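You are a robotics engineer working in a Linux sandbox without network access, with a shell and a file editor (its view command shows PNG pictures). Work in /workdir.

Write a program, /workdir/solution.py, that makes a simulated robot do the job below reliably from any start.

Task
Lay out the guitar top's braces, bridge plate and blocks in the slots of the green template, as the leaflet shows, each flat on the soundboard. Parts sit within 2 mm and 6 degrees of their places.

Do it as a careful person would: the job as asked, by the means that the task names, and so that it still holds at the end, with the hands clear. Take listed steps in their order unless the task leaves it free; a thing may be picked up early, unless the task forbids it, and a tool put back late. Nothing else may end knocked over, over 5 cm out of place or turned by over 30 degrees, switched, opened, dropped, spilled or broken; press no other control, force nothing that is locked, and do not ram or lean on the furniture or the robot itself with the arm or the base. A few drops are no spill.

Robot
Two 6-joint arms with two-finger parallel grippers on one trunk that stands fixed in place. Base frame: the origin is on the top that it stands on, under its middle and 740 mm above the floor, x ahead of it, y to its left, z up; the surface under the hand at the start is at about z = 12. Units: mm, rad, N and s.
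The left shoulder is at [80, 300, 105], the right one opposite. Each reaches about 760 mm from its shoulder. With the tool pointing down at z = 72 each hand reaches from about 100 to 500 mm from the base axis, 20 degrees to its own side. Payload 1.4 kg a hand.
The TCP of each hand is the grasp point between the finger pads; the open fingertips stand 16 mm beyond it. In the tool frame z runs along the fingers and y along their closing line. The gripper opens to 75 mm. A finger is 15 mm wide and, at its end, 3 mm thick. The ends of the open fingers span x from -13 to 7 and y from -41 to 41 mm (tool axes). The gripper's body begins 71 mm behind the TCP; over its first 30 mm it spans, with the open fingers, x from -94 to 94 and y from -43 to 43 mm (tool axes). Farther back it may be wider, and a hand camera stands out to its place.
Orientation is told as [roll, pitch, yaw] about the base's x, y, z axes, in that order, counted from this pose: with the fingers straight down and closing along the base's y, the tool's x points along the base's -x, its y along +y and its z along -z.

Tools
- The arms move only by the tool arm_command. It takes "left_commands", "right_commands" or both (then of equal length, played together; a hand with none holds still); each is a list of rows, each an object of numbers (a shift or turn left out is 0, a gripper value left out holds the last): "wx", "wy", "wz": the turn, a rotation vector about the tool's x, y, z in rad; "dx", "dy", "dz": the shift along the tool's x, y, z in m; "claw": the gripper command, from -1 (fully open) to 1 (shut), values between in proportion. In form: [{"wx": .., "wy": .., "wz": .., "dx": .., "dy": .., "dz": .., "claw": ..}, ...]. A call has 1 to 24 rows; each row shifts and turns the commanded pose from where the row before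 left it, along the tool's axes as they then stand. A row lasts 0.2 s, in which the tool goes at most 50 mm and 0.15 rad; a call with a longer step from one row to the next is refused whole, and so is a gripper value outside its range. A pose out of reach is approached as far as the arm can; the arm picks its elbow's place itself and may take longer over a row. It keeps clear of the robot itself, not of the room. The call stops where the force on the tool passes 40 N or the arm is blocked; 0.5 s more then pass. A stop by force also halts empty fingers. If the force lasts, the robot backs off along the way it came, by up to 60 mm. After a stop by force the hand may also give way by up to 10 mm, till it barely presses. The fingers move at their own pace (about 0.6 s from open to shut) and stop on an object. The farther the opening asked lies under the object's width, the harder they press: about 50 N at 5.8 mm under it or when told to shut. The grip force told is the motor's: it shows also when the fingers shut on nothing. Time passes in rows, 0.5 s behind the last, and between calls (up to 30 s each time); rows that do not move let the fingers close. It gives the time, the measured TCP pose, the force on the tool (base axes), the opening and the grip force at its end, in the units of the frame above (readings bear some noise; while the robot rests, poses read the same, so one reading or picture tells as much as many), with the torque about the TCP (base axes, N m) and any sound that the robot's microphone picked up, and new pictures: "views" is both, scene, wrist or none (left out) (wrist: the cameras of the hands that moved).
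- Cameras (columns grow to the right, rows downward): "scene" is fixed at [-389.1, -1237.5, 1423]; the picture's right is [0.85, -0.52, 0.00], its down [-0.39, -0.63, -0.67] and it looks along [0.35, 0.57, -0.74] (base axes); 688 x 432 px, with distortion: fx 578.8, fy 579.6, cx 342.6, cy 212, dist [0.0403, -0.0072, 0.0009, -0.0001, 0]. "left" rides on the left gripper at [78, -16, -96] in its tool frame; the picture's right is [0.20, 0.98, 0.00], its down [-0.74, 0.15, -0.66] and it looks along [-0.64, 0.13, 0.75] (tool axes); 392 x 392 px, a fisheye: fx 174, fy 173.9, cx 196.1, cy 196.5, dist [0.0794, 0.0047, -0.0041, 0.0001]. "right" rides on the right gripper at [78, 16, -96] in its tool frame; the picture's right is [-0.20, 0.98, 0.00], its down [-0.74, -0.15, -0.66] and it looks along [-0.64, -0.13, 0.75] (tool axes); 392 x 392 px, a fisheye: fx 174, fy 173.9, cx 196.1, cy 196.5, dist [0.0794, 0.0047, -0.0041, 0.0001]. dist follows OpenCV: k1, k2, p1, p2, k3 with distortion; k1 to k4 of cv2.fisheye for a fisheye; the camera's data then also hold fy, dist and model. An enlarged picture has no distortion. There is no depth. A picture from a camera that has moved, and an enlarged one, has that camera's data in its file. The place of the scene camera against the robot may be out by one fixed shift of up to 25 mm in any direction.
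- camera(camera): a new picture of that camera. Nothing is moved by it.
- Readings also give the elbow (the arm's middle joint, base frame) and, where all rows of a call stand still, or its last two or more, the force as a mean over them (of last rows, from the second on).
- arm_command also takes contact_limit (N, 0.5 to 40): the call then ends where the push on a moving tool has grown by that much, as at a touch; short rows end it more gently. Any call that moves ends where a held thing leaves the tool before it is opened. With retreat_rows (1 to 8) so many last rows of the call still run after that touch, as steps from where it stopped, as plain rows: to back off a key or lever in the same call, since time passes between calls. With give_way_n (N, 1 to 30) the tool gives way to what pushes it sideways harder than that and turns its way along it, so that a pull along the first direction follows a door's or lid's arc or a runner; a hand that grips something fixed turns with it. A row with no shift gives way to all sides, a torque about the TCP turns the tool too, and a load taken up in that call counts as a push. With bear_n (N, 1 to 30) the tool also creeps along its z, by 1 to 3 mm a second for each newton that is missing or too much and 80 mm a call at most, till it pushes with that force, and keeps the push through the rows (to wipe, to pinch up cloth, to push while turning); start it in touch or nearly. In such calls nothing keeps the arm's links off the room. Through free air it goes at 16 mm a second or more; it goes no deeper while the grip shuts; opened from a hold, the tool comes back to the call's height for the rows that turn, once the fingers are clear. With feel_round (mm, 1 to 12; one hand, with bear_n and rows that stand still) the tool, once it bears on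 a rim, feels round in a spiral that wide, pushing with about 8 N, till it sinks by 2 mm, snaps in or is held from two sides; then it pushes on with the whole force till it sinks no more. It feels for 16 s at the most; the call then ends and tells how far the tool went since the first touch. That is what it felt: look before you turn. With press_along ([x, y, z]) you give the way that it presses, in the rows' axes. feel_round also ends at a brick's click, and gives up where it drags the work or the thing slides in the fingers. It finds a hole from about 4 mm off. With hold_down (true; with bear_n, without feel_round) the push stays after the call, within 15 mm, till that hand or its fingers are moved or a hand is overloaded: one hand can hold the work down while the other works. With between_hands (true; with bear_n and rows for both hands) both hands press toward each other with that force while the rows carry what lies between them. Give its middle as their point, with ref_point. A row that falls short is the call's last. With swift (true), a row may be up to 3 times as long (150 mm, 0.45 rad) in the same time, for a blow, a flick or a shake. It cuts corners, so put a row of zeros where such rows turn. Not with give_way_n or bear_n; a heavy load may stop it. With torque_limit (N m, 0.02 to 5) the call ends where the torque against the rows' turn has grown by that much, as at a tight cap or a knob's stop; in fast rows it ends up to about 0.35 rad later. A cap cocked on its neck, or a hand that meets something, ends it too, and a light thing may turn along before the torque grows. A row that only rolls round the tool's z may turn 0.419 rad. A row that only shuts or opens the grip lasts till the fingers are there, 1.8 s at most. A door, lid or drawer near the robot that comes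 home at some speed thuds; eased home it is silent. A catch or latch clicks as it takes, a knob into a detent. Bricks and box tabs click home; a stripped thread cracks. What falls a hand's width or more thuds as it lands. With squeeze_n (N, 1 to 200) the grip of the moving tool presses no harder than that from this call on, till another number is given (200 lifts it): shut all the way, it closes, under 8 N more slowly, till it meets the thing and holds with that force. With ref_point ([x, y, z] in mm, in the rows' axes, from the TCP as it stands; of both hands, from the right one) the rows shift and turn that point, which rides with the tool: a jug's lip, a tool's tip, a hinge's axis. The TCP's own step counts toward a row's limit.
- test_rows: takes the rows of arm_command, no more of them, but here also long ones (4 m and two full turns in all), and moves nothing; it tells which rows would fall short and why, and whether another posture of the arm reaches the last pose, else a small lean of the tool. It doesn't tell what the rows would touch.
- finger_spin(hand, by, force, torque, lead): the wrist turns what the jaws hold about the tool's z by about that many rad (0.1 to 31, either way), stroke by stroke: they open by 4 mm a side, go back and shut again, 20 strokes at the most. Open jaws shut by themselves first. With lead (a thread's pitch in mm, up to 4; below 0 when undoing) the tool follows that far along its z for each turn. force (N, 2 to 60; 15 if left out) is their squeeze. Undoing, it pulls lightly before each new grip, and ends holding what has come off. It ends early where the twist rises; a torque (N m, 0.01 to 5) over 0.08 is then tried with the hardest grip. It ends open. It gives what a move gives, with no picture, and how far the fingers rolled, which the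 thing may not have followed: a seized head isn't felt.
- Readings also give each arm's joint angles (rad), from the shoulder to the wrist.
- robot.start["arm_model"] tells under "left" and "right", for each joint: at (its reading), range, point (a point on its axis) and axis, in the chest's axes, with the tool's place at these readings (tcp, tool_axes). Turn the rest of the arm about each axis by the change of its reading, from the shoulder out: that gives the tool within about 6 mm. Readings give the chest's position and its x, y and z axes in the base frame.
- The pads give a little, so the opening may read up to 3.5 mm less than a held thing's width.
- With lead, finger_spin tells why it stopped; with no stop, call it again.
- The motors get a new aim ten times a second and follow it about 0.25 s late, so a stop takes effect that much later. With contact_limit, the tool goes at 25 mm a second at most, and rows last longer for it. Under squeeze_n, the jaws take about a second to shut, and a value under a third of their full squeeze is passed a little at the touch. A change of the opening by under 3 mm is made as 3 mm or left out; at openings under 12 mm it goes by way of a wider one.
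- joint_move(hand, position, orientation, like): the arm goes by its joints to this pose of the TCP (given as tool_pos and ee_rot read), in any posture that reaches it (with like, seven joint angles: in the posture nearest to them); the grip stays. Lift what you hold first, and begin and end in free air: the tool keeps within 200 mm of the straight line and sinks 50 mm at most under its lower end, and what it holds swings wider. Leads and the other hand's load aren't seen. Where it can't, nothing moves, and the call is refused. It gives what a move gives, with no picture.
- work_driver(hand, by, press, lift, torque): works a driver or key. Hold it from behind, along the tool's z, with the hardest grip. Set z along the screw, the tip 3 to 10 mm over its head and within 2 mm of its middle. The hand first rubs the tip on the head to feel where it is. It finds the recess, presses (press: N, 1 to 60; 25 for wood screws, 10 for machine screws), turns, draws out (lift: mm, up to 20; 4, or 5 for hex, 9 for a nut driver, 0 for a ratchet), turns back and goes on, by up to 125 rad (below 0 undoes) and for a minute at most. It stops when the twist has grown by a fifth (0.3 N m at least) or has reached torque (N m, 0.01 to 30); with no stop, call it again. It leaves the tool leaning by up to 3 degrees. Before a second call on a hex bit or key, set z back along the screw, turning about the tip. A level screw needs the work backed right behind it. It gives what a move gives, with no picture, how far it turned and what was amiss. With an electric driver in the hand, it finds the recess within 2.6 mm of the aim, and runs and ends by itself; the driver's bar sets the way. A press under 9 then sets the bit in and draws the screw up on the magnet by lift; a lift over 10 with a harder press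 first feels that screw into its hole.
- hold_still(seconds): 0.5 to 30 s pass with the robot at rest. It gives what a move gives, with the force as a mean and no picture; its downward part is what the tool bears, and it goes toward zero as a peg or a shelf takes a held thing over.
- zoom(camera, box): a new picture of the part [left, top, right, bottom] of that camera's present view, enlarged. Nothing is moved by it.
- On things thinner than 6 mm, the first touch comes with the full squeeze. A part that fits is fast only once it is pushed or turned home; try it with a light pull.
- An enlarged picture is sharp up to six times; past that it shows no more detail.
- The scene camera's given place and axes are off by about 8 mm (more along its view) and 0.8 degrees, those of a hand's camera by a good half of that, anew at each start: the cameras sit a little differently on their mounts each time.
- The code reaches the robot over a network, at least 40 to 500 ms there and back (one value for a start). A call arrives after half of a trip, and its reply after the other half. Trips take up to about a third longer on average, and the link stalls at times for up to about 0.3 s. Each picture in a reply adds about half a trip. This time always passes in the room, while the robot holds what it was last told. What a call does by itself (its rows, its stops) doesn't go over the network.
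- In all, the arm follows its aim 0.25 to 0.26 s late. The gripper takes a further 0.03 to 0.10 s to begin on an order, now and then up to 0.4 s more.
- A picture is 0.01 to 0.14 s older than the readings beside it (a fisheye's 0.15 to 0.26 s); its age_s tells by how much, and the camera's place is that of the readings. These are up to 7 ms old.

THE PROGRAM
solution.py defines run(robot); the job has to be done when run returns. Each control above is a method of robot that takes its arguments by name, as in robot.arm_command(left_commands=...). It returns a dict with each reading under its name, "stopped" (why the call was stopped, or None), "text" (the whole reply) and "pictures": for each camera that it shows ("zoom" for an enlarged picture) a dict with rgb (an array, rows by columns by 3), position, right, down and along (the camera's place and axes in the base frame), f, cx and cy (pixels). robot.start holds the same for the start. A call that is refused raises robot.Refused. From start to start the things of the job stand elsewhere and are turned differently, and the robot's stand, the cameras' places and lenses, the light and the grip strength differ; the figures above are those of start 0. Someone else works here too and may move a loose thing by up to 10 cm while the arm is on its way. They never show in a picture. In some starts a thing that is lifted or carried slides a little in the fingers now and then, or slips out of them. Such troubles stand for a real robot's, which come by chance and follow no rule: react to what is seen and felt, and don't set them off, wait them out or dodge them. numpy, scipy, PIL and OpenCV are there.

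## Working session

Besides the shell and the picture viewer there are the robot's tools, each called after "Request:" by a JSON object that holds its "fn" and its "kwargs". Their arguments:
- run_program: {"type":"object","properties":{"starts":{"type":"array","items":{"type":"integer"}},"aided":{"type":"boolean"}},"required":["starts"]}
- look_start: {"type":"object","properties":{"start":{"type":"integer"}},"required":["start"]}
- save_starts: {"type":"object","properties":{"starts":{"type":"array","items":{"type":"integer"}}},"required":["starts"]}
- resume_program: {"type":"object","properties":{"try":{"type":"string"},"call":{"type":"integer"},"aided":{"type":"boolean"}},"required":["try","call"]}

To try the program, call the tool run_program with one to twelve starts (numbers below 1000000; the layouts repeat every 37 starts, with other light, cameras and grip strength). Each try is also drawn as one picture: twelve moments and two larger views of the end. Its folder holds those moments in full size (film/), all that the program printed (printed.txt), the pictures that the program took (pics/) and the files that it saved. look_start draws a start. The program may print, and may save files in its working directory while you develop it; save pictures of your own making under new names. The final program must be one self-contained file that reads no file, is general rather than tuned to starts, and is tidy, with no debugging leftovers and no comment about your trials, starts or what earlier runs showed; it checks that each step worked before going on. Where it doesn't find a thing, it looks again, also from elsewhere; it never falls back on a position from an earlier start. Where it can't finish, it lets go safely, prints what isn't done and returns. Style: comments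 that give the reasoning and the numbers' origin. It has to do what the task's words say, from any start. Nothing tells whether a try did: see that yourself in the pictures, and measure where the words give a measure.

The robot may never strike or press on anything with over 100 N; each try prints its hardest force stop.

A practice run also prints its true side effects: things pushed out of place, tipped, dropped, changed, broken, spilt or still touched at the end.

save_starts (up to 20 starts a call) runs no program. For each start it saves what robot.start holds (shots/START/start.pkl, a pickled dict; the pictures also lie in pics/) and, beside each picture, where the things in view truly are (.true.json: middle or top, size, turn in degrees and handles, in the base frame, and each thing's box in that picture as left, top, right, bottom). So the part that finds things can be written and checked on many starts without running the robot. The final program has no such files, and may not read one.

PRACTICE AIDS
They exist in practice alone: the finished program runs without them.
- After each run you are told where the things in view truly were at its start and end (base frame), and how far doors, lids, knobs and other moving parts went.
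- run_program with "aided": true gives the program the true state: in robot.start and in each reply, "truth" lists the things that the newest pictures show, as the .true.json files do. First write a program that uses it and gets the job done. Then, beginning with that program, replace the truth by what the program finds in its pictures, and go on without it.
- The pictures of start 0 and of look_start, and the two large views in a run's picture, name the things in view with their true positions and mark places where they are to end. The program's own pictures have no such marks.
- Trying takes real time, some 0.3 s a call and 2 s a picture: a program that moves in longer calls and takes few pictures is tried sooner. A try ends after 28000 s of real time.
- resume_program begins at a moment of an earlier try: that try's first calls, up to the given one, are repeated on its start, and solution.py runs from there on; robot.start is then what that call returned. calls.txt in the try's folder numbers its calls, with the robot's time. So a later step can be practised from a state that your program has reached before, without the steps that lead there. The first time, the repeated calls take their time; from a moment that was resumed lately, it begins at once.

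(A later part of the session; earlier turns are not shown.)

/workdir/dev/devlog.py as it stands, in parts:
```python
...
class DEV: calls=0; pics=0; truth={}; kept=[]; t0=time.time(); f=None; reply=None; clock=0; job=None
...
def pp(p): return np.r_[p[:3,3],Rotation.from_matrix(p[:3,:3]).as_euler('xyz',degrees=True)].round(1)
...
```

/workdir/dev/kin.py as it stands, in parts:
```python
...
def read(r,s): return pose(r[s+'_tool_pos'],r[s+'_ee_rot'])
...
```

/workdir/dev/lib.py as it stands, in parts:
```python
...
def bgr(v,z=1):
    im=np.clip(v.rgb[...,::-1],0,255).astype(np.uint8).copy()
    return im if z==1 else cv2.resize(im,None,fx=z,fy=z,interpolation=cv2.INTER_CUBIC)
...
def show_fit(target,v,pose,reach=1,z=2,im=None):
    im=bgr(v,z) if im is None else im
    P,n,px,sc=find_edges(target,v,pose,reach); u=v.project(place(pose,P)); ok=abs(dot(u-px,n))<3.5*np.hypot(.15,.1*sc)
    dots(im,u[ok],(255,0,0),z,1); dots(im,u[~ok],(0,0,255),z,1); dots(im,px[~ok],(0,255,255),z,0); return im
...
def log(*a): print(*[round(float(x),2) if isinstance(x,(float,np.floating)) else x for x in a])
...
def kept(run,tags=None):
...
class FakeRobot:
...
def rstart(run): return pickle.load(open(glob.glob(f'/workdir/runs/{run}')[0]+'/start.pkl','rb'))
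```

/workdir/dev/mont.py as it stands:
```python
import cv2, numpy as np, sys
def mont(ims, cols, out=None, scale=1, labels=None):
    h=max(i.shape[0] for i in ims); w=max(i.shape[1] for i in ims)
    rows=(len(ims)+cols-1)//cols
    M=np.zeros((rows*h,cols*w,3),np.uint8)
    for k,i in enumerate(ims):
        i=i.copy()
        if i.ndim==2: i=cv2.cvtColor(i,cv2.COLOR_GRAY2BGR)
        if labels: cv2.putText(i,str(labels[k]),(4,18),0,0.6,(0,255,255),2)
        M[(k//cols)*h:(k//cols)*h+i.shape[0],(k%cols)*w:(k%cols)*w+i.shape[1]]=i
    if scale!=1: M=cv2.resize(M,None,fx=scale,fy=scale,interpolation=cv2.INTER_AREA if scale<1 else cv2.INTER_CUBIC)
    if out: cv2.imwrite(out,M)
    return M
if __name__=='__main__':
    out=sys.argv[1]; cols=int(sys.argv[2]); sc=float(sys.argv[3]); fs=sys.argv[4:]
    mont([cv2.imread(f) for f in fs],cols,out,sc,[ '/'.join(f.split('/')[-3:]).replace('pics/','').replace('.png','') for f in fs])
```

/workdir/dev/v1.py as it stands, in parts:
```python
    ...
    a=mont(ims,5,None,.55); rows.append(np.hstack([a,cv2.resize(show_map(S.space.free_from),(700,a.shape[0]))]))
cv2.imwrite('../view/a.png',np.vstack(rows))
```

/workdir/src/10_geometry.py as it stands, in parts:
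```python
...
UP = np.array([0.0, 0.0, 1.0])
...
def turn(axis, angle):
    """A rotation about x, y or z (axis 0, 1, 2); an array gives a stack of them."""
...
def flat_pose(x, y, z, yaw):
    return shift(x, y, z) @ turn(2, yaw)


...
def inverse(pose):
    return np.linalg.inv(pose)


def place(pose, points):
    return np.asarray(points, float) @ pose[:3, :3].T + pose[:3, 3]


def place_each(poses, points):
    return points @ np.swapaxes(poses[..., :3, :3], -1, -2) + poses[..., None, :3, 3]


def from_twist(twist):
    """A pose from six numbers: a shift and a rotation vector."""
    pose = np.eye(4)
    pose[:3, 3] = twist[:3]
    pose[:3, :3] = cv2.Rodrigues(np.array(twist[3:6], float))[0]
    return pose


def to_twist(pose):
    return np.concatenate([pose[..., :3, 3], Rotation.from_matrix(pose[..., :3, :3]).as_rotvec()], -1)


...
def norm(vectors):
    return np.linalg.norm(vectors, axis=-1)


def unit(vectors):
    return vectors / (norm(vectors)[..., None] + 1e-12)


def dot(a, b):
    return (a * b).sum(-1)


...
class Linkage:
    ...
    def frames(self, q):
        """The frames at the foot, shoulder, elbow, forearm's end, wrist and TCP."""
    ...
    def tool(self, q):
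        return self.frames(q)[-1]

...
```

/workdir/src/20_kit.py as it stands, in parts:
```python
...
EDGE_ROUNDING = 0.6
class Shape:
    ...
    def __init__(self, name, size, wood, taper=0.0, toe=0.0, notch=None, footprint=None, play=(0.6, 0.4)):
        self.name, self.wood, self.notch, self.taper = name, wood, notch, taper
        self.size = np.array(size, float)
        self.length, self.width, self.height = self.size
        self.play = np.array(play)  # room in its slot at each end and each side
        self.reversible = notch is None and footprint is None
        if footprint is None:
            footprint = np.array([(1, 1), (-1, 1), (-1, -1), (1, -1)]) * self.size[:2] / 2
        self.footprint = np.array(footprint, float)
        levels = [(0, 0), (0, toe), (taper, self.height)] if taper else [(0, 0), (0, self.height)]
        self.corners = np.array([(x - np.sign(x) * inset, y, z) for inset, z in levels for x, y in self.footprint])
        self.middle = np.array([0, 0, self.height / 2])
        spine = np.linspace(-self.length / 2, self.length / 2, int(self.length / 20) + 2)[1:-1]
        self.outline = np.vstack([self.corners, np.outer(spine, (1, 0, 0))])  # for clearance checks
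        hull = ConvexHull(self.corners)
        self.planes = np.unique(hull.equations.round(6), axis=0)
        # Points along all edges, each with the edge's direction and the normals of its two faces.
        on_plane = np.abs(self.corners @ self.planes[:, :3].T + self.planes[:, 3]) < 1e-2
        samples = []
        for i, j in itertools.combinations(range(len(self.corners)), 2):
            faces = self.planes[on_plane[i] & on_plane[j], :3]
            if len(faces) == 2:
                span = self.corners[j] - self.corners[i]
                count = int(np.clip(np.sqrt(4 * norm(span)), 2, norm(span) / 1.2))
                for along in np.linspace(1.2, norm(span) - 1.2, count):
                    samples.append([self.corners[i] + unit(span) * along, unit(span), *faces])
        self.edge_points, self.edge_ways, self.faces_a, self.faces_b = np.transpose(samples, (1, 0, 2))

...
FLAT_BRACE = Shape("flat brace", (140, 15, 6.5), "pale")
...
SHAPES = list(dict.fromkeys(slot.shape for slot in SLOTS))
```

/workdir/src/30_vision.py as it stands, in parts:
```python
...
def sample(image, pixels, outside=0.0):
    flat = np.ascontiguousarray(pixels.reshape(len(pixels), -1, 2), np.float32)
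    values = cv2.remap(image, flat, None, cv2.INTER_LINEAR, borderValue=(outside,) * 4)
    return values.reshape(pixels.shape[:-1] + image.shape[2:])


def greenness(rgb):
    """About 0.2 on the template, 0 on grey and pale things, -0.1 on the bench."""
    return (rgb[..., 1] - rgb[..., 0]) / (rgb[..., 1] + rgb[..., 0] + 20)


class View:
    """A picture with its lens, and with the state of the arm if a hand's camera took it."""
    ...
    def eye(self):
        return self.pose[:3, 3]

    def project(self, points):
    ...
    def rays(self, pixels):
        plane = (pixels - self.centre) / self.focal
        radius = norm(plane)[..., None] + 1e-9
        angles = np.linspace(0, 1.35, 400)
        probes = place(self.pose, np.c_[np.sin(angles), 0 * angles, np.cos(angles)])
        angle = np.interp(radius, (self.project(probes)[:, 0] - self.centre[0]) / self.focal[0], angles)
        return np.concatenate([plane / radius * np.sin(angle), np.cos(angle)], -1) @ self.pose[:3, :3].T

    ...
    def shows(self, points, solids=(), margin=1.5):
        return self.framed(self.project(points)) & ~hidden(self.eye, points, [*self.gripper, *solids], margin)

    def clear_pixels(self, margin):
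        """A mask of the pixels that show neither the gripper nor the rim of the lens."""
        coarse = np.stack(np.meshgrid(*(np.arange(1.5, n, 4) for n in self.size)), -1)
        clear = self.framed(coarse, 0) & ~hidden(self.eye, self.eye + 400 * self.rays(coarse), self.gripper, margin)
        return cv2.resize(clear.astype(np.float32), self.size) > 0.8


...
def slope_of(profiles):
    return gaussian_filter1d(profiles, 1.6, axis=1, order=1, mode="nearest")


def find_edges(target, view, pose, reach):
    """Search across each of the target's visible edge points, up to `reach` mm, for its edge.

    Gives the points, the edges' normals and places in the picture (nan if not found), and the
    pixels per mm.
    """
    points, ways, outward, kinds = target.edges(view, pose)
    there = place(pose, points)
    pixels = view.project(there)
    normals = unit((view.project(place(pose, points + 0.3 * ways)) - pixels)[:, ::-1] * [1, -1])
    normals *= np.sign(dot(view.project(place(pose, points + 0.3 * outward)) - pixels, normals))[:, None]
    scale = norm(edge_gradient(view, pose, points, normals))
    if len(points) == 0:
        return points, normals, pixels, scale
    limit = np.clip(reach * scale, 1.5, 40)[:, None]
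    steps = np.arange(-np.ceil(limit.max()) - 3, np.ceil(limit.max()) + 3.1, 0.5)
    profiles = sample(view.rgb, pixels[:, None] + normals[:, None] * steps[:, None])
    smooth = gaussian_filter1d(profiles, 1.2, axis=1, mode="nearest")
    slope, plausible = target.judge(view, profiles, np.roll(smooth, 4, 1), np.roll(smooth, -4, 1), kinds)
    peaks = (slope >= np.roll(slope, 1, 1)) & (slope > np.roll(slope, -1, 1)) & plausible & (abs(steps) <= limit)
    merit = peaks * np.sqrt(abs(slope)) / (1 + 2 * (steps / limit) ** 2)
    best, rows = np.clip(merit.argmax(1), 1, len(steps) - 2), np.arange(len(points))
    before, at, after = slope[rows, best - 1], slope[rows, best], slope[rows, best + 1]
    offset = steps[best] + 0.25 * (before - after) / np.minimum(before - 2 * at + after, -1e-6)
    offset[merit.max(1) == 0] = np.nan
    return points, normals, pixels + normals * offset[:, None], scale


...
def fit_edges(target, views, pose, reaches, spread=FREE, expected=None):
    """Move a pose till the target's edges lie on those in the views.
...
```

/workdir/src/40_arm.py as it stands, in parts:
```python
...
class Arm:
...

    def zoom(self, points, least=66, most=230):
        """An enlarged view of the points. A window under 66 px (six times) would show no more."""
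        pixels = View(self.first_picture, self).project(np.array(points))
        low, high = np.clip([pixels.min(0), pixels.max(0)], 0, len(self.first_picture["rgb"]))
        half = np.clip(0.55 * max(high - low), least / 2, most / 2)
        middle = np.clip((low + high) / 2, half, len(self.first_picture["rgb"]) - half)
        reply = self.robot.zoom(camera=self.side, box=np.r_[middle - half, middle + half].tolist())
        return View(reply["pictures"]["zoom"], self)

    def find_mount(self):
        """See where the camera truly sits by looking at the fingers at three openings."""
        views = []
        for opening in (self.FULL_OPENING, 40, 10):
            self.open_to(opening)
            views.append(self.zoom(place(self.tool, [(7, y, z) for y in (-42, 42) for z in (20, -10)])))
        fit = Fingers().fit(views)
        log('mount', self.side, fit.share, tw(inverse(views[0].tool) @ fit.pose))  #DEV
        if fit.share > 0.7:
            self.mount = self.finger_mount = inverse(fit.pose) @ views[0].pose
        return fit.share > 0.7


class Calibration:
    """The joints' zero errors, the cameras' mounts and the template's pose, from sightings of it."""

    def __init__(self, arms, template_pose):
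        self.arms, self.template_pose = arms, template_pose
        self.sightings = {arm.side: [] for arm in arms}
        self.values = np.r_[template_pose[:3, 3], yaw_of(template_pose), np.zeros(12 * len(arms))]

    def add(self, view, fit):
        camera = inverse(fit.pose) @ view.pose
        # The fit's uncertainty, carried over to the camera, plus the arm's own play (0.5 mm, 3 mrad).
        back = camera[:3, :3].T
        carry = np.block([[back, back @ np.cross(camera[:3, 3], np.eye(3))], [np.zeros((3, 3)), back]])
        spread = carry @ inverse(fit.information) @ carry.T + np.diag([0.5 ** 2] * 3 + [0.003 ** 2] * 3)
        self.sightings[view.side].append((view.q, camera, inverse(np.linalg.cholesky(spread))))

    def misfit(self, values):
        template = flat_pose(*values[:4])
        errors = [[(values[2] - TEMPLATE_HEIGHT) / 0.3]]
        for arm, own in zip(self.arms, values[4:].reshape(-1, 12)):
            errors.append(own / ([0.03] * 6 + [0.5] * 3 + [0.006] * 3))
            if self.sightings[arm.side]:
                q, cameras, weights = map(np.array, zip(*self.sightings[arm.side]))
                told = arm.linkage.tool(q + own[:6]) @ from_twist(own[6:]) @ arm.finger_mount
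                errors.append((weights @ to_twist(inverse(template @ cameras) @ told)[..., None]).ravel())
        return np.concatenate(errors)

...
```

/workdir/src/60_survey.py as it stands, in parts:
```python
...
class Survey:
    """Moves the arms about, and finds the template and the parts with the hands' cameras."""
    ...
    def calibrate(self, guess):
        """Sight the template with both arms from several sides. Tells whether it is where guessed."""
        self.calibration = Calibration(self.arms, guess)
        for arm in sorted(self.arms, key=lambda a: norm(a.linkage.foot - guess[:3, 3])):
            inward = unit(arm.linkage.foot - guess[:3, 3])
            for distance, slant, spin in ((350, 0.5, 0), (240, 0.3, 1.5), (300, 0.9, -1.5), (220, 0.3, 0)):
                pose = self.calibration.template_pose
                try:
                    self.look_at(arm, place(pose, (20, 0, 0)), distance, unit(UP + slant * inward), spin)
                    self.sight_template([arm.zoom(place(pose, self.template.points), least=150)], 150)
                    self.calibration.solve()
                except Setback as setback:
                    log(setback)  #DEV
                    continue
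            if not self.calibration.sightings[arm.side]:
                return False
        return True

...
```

```bash
cd /workdir/dev; cat > t4.py <<'E'
from lib import *
RUNS=['011_start1','012_start4','014_start36','014_start32','014_start19','014_start7']
D=[]
for run in RUNS:
    _,_,si,fm,val=kept(run,['sightings'])[0]; S=Survey(FakeRobot(rstart(run)))
    D.append(([tuple(map(np.array,zip(*si[h]))) for h in('left','right')],fm,val,S.arms))
def levers(L,q):
    F=L.frames(q); hand=(F[-1]@[-40,0,-90,1])[:,:3]; P=[f[:,:3,3] for f in F]
    ms=[(1.0,(P[1]+P[2])/2,1),(.9,(P[2]+P[3])/2,2),(.45,(P[3]+P[4])/2,3),(.9,hand,5)]
    out=[]
    for j,(link,ax) in enumerate(((0,2),(1,1),(2,1),(3,1),(4,0),(4,2))):
        a=F[link][:,:3,ax]; out.append(sum(m*dot(np.cross(p-P[link],-UP),a) for m,p,k in ms if k>=j)/100)
    return np.array(out).T
for d in D: d+=()
LV=[[levers(a.linkage,s[0]) for a,s in zip(d[3],d[0])] for d in D]
def fit(k,model):
    si,fm,val,arms=D[k]
    def res(x,raw=False):
        T=flat_pose(*x[:4]); e=[[(x[2]-19)/(10 if 'z' in model else .3)]]; R=[]
        for i,own in enumerate(x[4:].reshape(2,-1)):
            pri=np.r_[.02,.012,.012,.04,.04,.04,[5 if 'm' in model else .5]*3,[.008]*3,[.01 if 's' in model else 1e-6]*6,[.02 if 'g' in model else 1e-6]*6,[.01 if 'b' in model else 1e-6]*6,.02 if 'f' in model else 1e-6]
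            e.append(own); own=own*pri; q,C,W=si[i]; C=C.copy(); C[:,:3,3]*=1+own[30]
            qq=q+own[:6]+own[12:18]*LV[k][i]+own[18:24]*(q-[0,.3,1.3,1.3,0,0])+own[24:30]*np.tanh(LV[k][i]*20)*[0,0,0,1,1,0]
            r=to_twist(inverse(T@C)@arms[i].linkage.tool(qq)@from_twist(own[6:12])@fm[i]); R.append(r); e.append((W@r[...,None]).ravel())
            if raw: O.append(own)
        return np.vstack(R) if raw else np.concatenate(e)
    s=least_squares(res,np.r_[val[:4],np.zeros(62)],max_nfev=15); Z.append(s.x[2]); return s.cost,res(s.x,True)
for model in['','z','m','s','g','b','f','sz','sb','sg','sgbz']:
    O=[];Z=[]; r=[fit(k,model) for k in range(len(D))]; O=np.array(O)
    print(model,round(sum(c for c,_ in r)),np.vstack([x for _,x in r]).std(0)*[1,1,1,1000,1000,1000],'z',np.array(Z) if 'z' in model else '')
    for c,sl in(('s',slice(12,18)),('g',slice(18,24)),('b',slice(24,30)),('f',slice(30,31))):
        if c in model: print('     ',c,O[:,sl].mean(0)*1000,O[:,sl].std(0)*1000)
    if model in('m','sgbz'): print('      mount',O[:,6:12].mean(0)*[1,1,1,1000,1000,1000],O[:,6:12].std(0)*[1,1,1,1000,1000,1000])
ims=[]
for run in('012_start4','014_start32','014_start19'): ims+=[bgr(k[3]) for k in sorted(kept(run,['part']),key=lambda k:SHAPES.index(k[4]))]
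mont(ims,8,'../view/a.png',.6)
E
rm ../view/a.png; python t4.py
```

```text
 495 [1.04 1.01 0.99 5.39 3.47 4.61] z 
z 482 [0.97 1.03 1.01 5.33 3.36 4.59] z [19.92 17.96 20.19 14.32 18.87 16.86]
m 455 [0.97 1.   0.99 5.36 3.43 4.53] z 
      mount [-0.29 -0.14 -0.77 -2.08 -4.18 -0.72] [0.58 1.16 1.73 4.98 3.3  1.5 ]
s 431 [0.95 0.93 0.88 5.03 3.18 4.27] z 
      s [-0.    0.34  1.16  3.78  1.17  0.1 ] [0.   1.13 1.72 4.92 7.5  1.22]
g 370 [0.83 0.88 0.84 4.36 3.07 3.66] z 
      g [-3.47  5.43  7.22 -0.7  -4.65  0.74] [ 4.96  9.46  5.98  8.91 12.79  1.69]
b 481 [1.04 1.   0.98 5.48 3.35 4.43] z 
      b [-0.    0.   -0.    1.47  1.28 -0.  ] [0.   0.   0.   2.48 2.25 0.  ]
f 482 [1.02 0.97 0.97 5.37 3.49 4.59] z 
      f [-0.29] [5.11]
sz 422 [0.89 0.94 0.92 5.04 3.05 4.23] z [20.37 16.84 20.52 14.86 17.79 17.15]
      s [0.   0.27 1.49 4.13 1.7  0.17] [0.   1.01 2.2  4.58 7.79 1.24]
sb 419 [0.95 0.91 0.87 5.12 3.08 4.18] z 
      s [-0.    0.36  1.37  3.01 -2.91  0.05] [0.   1.16 1.79 4.85 5.93 1.18]
      b [ 0.   -0.    0.    0.4   2.24 -0.  ] [0.   0.   0.   1.58 2.74 0.  ]
sg 352 [0.8  0.87 0.79 4.37 3.17 3.48] z 
      s [ 0.    0.99 -0.39  2.22  1.42 -0.19] [0.   1.14 1.52 5.42 2.6  0.62]
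      g [-3.62 -0.68  7.78 -1.07 -2.86  0.68] [ 5.25 10.88  6.48 10.02 10.75  1.68]
sgbz 333 [0.76 0.85 0.76 4.37 3.03 3.32] z [20.39 15.69 22.02 18.26 18.99 16.28]
      s [ 0.    1.04 -0.35  0.39 -0.34 -0.23] [0.   1.2  2.01 5.94 1.73 0.61]
      g [-4.66 -1.12  8.34 -0.18  0.44  0.74] [ 5.21 11.    6.29 12.19 10.52  1.71]
      b [-0.    0.    0.    1.41  2.64 -0.  ] [0.   0.   0.   1.72 3.57 0.  ]
      mount [-0.27 -0.11 -0.07 -2.16 -2.72  0.53] [0.31 0.49 0.22 6.2  2.47 5.81]
```

View /workdir/view/a.png

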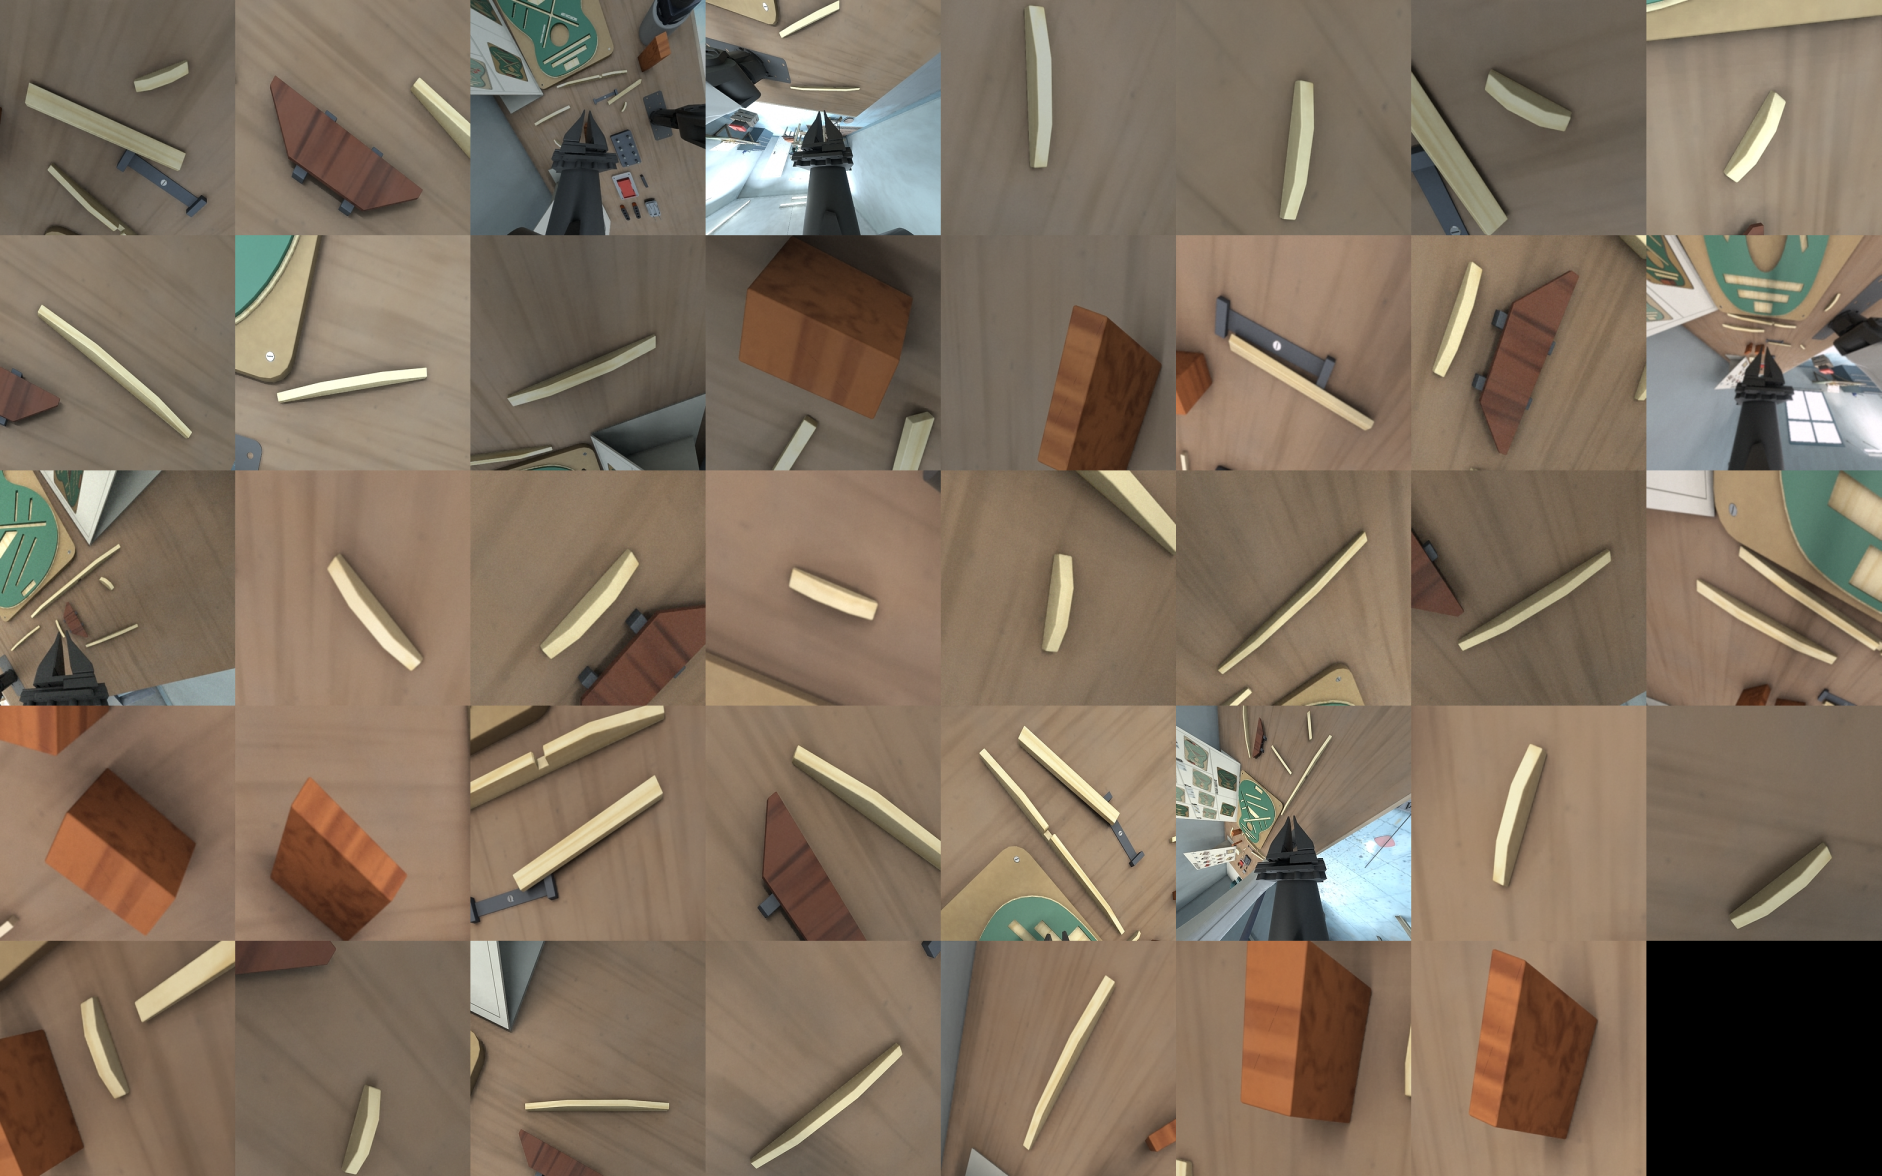

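```bash
cd /workdir/dev; cat > t5.py <<'E'
from lib import *
RUNS=['011_start1','012_start4','014_start36','014_start32','014_start19','014_start7']
ims=[]
for run in RUNS:
    K=sorted(kept(run,['part']),key=lambda k:SHAPES.index(k[4])); 
    M=np.array([np.median(k[3].rgb.reshape(-1,3),0) for k in K if k[4].length<200]); print(run,(M[:,1]/M[:,0]),(M[:,2]/M[:,0]))
    for k in(K[0],K[5],K[-3],K[-4]):
        v=k[3]; L=np.log(cv2.GaussianBlur(v.rgb,(0,0),1.5)+5); L-=np.median(L.reshape(-1,3),0)
        y=L[...,1]-.65*L[...,0]-.35*L[...,2]
        ims+=[bgr(v),np.clip(100+y*1300,0,255).astype(np.uint8)]
mont(ims,8,'../view/a.png',.5)
E
rm ../view/a.png; python t5.py
```

```text
011_start1 [0.87 0.87 0.86 0.87 0.86 0.92 0.88 0.86 0.8  0.82] [0.77 0.75 0.74 0.75 0.74 0.8  0.76 0.75 0.7  0.69]
012_start4 [0.91 0.9  0.92 0.91 0.91 0.9  0.91 0.91 0.93 0.78 0.9 ] [0.81 0.77 0.81 0.78 0.81 0.78 0.78 0.79 0.8  0.61 0.8 ]
014_start36 [0.85 0.86 0.88 0.85 0.86 0.84 0.88 0.86 0.85 0.8  0.82] [0.7  0.73 0.75 0.7  0.73 0.7  0.76 0.74 0.72 0.62 0.67]
014_start32 [0.83 0.84 0.83 0.85 0.83 0.85 0.86 0.86 0.84 0.77 0.82] [0.69 0.68 0.69 0.69 0.69 0.68 0.7  0.7  0.7  0.61 0.68]
014_start19 [0.84 0.85 0.84 0.88 0.81 0.87 0.86 0.86 0.82 0.79 0.82] [0.69 0.7  0.69 0.74 0.65 0.74 0.73 0.72 0.67 0.62 0.66]
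014_start7 [0.87 0.9  0.91 0.88 0.91 0.98 0.89 0.91 0.84 0.81 0.81] [0.73 0.76 0.79 0.73 0.77 0.81 0.75 0.76 0.69 0.65 0.65]
```

View /workdir/view/a.png

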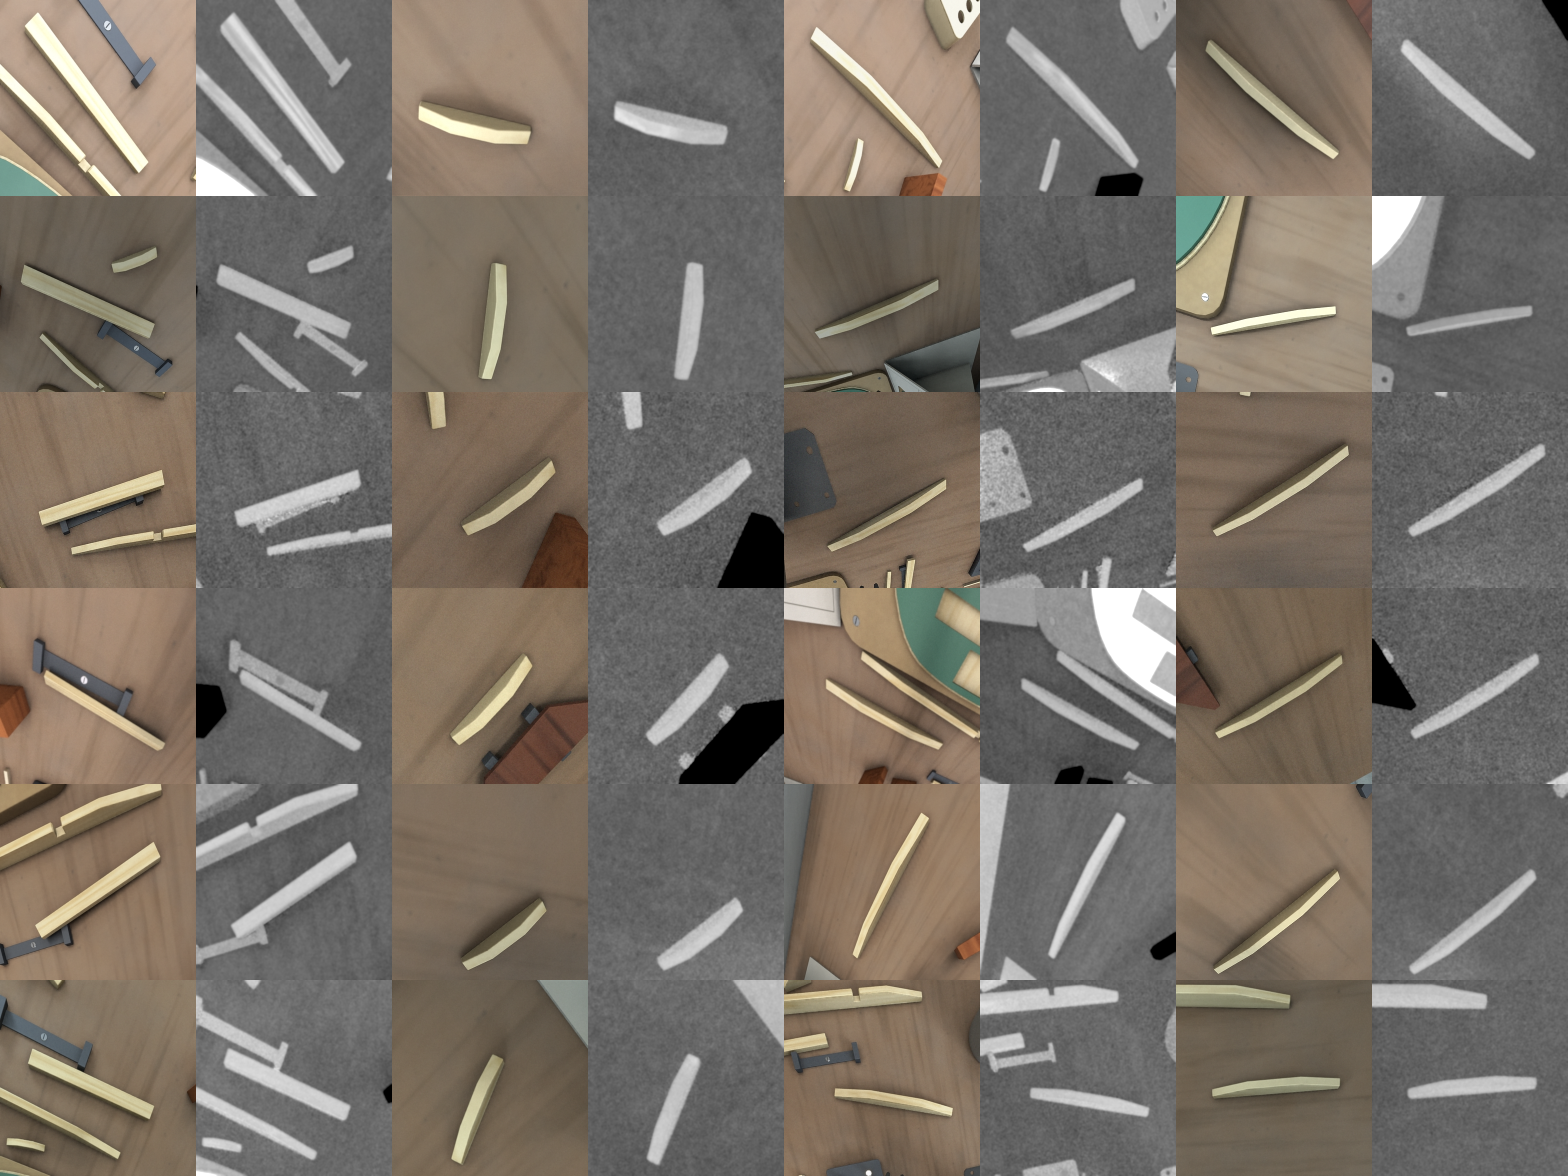

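```bash
cd /workdir; python - <<'E'
p='src/30_vision.py'; s=open(p).read()
s=s.replace("""    profiles = sample(view.rgb, pixels[:, None] + normals[:, None] * steps[:, None])
""","""    lines = pixels[:, None] + normals[:, None] * steps[:, None]
    profiles = np.mean([sample(view.rgb, lines + normals[:, None, ::-1] * [aside, -aside]) for aside in (-1.3, 0, 1.3)], 0)
""")
s=s.replace("""    peaks = (slope >= np.roll(slope, 1, 1)) & (slope > np.roll(slope, -1, 1)) & plausible & (abs(steps) <= limit)
    merit = peaks * np.sqrt""","""    peaks = (slope >= np.roll(slope, 1, 1)) & (slope > np.roll(slope, -1, 1)) & (abs(steps) <= limit)
    merit = peaks * plausible * np.sqrt""")
open(p,'w').write(s)
p='src/40_arm.py'; s=open(p).read()
a=s.index("    def zoom(self"); b=s.index("    def find_mount")
s=s[:a]+'''    def zoom(self, points, least=0.19):
        """An enlarged view of the points, at least so many rad to each side (0.19 is six times)."""
        lens = View(self.first_picture, self)

        def window(points):
            local = place(inverse(lens.pose), points)
            plane = local[:, :2] / np.maximum(local[:, 2:], 0.05 * norm(local)[:, None])
            return np.array([plane.min(0), plane.max(0)])

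        # The picture spans the box's corners without the fisheye's bend, so work back from that span.
        low, high = np.clip(window(points), -1.9, 1.9)
        middle = (low + high) / 2
        wanted = middle + np.array([[-1], [1]]) * np.clip(0.55 * max(high - low), least * np.hypot(1, norm(middle)), 1.3)
        centre = lens.project(place(lens.pose, (*middle, 1)))
        box = least_squares(lambda box: (window(lens.eye + lens.rays(box[[[0, 1], [0, 3], [2, 1], [2, 3]]])) - wanted).ravel(),
                            np.clip(np.r_[centre - 8, centre + 8], 1, lens.size[0] - 1), bounds=(0, lens.size[0])).x
        log('box', box, wanted.ravel())  #DEV
        return View(self.robot.zoom(camera=self.side, box=box.tolist())["pictures"]["zoom"], self)

'''+s[b:]
s=s.replace("(0.5 mm, 3 mrad)","(1 mm, 4 mrad)").replace("[0.5 ** 2] * 3 + [0.003 ** 2] * 3","[1] * 3 + [0.004 ** 2] * 3").replace("[0.03] * 6 + [0.5] * 3 + [0.006] * 3","[0.02, 0.012, 0.012, 0.04, 0.04, 0.04] + [0.2] * 3 + [0.006] * 3")
open(p,'w').write(s)
p='src/60_survey.py'; s=open(p).read()
s=s.replace("least=150","least=0.5")
open(p,'w').write(s)
E
cat > src/35_parts.py <<'E'


# ----------------------------------------------------------------------------------------------
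# Seeing the wooden parts
# ----------------------------------------------------------------------------------------------

def tint(rgb):
    """A hue that neither shade nor the bench's grain changes: pale wood lies some 0.07 over the
    bench's, red wood 0.15 or more under it, the template far over it."""
    return np.log(rgb + 5) @ np.array([-0.65, 1, -0.35], np.float32)


def warmth(rgb):
    """About 0.3 on the bench and on pale wood, 0 on grey things."""
    return np.log(rgb + 5) @ np.array([1, 0, -1], np.float32)


def wood_masks(view):
    """How much each pixel looks like pale wood, red wood and bare bench (0 to 1)."""
    rgb = cv2.GaussianBlur(view.rgb, (0, 0), 0.8 if view.lens else 1.3)
    hue, warm, clear = tint(rgb), warmth(rgb), view.clear_pixels(2)
    bench = clear & (warm > 0.15) & (abs(hue + 0.035) < 0.055)
    usual_hue, usual_warmth = (np.median(hue[bench]), np.median(warm[bench])) if bench.mean() > 0.1 else (-0.04, 0.3)
    hue, grey = hue - usual_hue, (warm < usual_warmth - 0.17) & (rgb[..., 1] < 235)
    pale = np.clip((hue - 0.02) / 0.03, 0, 1) * ~grey * (greenness(rgb) < 0.05)
    red = np.clip((-hue - 0.05) / 0.05, 0, 1)
    return {"pale": (pale * clear).astype(np.float32), "red": (red * clear).astype(np.float32),
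            "bench": ((1 - pale) * (1 - red) * (clear & ~grey & (hue < 0.05))).astype(np.float32)}


class Silhouette:
    """The outline of a part, less what the given solids hide."""

    def __init__(self, shape, solids=()):
        self.shape, self.solids = shape, solids

    def rim(self, eyes):
        """For eyes in the part's frame: which edge points are on the outline, and the way out of it."""
        shape = self.shape
        sight = eyes[..., None, :] - shape.edge_points
        outward = unit(np.cross(shape.edge_ways, sight))
        outward *= np.sign(dot(outward, shape.faces_a + shape.faces_b))[..., None]
        return dot(sight, shape.faces_a) * dot(sight, shape.faces_b) < 0, outward

    def edges(self, view, pose):
        shape = self.shape
        use, outward = self.rim(place(inverse(pose), view.eye))
        # The outline runs along the rounding of an edge, a little inside the sharp corner.
        axis = (shape.faces_a + shape.faces_b) / (1 + dot(shape.faces_a, shape.faces_b))[:, None]
        points = shape.edge_points + shape.rounding * (outward - axis)
        use &= view.shows(place(pose, points), self.solids)
        return points[use], shape.edge_ways[use], outward[use], None

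    def judge(self, view, profiles, inner, outer, kinds):
        change = slope_of(profiles)
        slope = np.hypot(change.mean(-1), 3 * (change[..., 1] - change[..., 0]))
        step = tint(inner) - tint(outer)
        if self.shape.wood == "red":
            return slope, (tint(inner) < -0.09) & (step < -0.05)
        wooden = (abs(tint(inner) - 0.05) < 0.085) & (warmth(inner) > 0.03) & (slope > 0.6)
        apart = (step > 0.025) | (step < -0.08) | (warmth(inner) - warmth(outer) > 0.12)
        return slope, wooden * np.where(apart, 1, 0.15 * (outer[..., 1] < 0.8 * inner[..., 1]))

    def match(self, view, mask, poses, reach, every=1):
        """For each pose, the share of the outline that has wood `reach` mm inside and none outside."""
        use, outward = self.rim(place_each(inverse(poses), view.eye[None])[:, 0])
        use, outward, points = use[:, ::every], outward[:, ::every], self.shape.edge_points[::every]
        inner, outer = (sample(mask, view.project(place_each(poses, points + way * outward))) for way in (-reach, reach))
        return (use * inner * (1 - outer)).sum(1) / use.sum(1)

    def search(self, view, mask, poses, spread, random):
        """Improve the best of the poses by ever smaller random steps."""
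        for scale, reach in ((1, 3), (0.5, 2.5), (0.25, 1.5), (0.12, 1), (0, 0.7)):
            pixels_per_mm = view.focal[0] / norm(poses[0, :3, 3] - view.eye)
            soft = cv2.GaussianBlur(mask, (0, 0), 0.6 * reach * pixels_per_mm)
            best = poses[np.argsort(-self.match(view, soft, poses, reach, 2))[:5]]
            poses = np.array([*best, *(pose @ from_twist(twist) for pose in best
                                       for twist in random.normal(size=(30, 6)) * spread * scale)])
        return poses[0]
E
python - <<'E'
p='/workdir/src/20_kit.py'; s=open(p).read()
s=s.replace("        self.size = np.array(size, float)\n","        self.size, self.rounding = np.array(size, float), EDGE_ROUNDING\n")
open(p,'w').write(s)
E
cd dev; cat > t6.py <<'E'
from lib import *
RUNS=['011_start1','012_start4','014_start36','014_start32','014_start19','014_start7']
rng=np.random.default_rng(0); D={}; ims=[]
for run in RUNS:
    for _,n,v,z,sh,pose in kept(run,['part']):
        if z.focal[0]<170: z=v
        s=Silhouette(sh); m=wood_masks(z)[sh.wood]; t=time.time()
        flat=sh is FLAT_BRACE
        P=np.array([pose@turn(2,np.pi*(i%2))@from_twist(rng.normal(size=6)*[4,4,0,.5*flat,.05*flat,.02]) for i in range(300)])
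        p=s.search(z,m,P,np.array([2,2,2*flat,.2*flat,.04*flat,3/sh.length]),rng)
        f=fit_edges(s,[z],p,(2,1.2,.8,.5),(9,9,5,.5,.1,1) if flat else (9,9,2,.01,.01,1))
        D.setdefault(sh.name,[]).append((z,f,p,s.match(z,m,f.pose[None],.8)[0],time.time()-t))
for k,l in D.items():
    print(k,'share',np.array([x[1].share for x in l]),'match',np.array([x[3] for x in l]),'z',np.array([x[1].pose[2,3] for x in l]).round(1),round(l[0][4],2))
pickle.dump(D,open('/tmp/D.pkl','wb'))
for z,f,*_ in D['flat brace']: ims.append(show_fit(Silhouette(FLAT_BRACE),z,f.pose,1,1.5)); print(pp(f.pose))
mont(ims,3,'../view/a.png')
E
rm ../view/a.png; python t6.py
```

```text
long tone bar share [0.91 0.91 0.81 0.85 0.52 0.91] match [0.9  0.83 0.71 0.92 0.48 0.71] z [ 0.6  0.8  1.2  0.7 -0.3  2.3] 0.05
neck block share [1.   0.99 1.   1.   1.   1.  ] match [0.96 0.95 0.92 0.87 0.78 0.81] z [ 2.   5.1  1.6  0.5 -4.6 -6.3] 0.05
flat brace share [0.87 0.86 1.   1.   1.   0.89] match [0.94 0.83 0.94 0.84 0.92 0.93] z [ 1.1  5.1 10.3  5.9  4.6  3.5] 0.04
lower cross brace share [0.84 0.67 0.78 0.7  0.79 0.75] match [0.43 0.38 0.52 0.43 0.7  0.35] z [ 0.2 -1.6  2.6  0.7  3.1 -0.8] 0.06
long finger brace share [1.   1.   1.   1.   0.1  1.   1.   1.   1.   0.5  0.71 1.  ] match [1.   0.99 0.98 1.   0.01 0.99 1.   1.   0.83 0.07 0.72 1.  ] z [-0.2  3.3 -1.7  5.8  0.6  0.7  2.2 -1.9 -2.9  0.5  2.2  1.8] 0.04
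end block share [1.   1.   1.   1.   0.99 0.7 ] match [0.96 0.7  0.93 0.97 0.97 0.61] z [ 0.6  0.3  1.2 -1.9 -4.5 -1.9] 0.05
transverse bar share [0.87 0.86 0.94 0.85 0.84 0.97] match [0.69 0.73 0.8  0.82 0.75 0.74] z [ 1.1 -0.1  2.5  1.  -1.2  0.9] 0.05
upper cross brace share [0.77 0.78 0.76 0.77 0.64 0.88] match [0.54 0.4  0.35 0.54 0.34 0.24] z [ 1.9 -0.9  0.9 -0.  -0.2  2.5] 0.06
bridge plate share [0.96 0.95 0.15 0.77 0.44 0.85] match [0.94 0.93 0.17 0.94 0.46 0.87] z [ 7.9  7.1  8.1  5.4 10.9 10.7] 0.04
short tone bar share [1.   0.96 0.88 0.99 0.12 0.9 ] match [0.78 0.87 0.85 0.93 0.09 0.62] z [-0.3  2.6  0.6 -2.1  0.1  2.7] 0.05
short finger brace share [1.   1.   1.   1.   0.96 1.   1.   0.96 0.31 0.75 0.96] match [1.   1.   1.   0.98 0.98 1.   0.99 1.   0.33 0.76 0.99] z [-0.2  2.3  0.9  2.7  0.8  0.4 -3.7 -2.7  0.2  1.4  1.5] 0.04
[518.7 381.1   1.1   2.5  -0.6 131.9]
[ 147.1  154.5    5.1   -2.1   -0.4 -167.5]
[ 287.8 -100.    10.3   -0.6    0.2   -4. ]
[236.8 461.3   5.9  41.5  -1.1 176.6]
[ 196.6   57.9    4.6   -0.7    3.8 -165.7]
[ 337.1  -27.7    3.5    0.9    0.1 -178.3]
```

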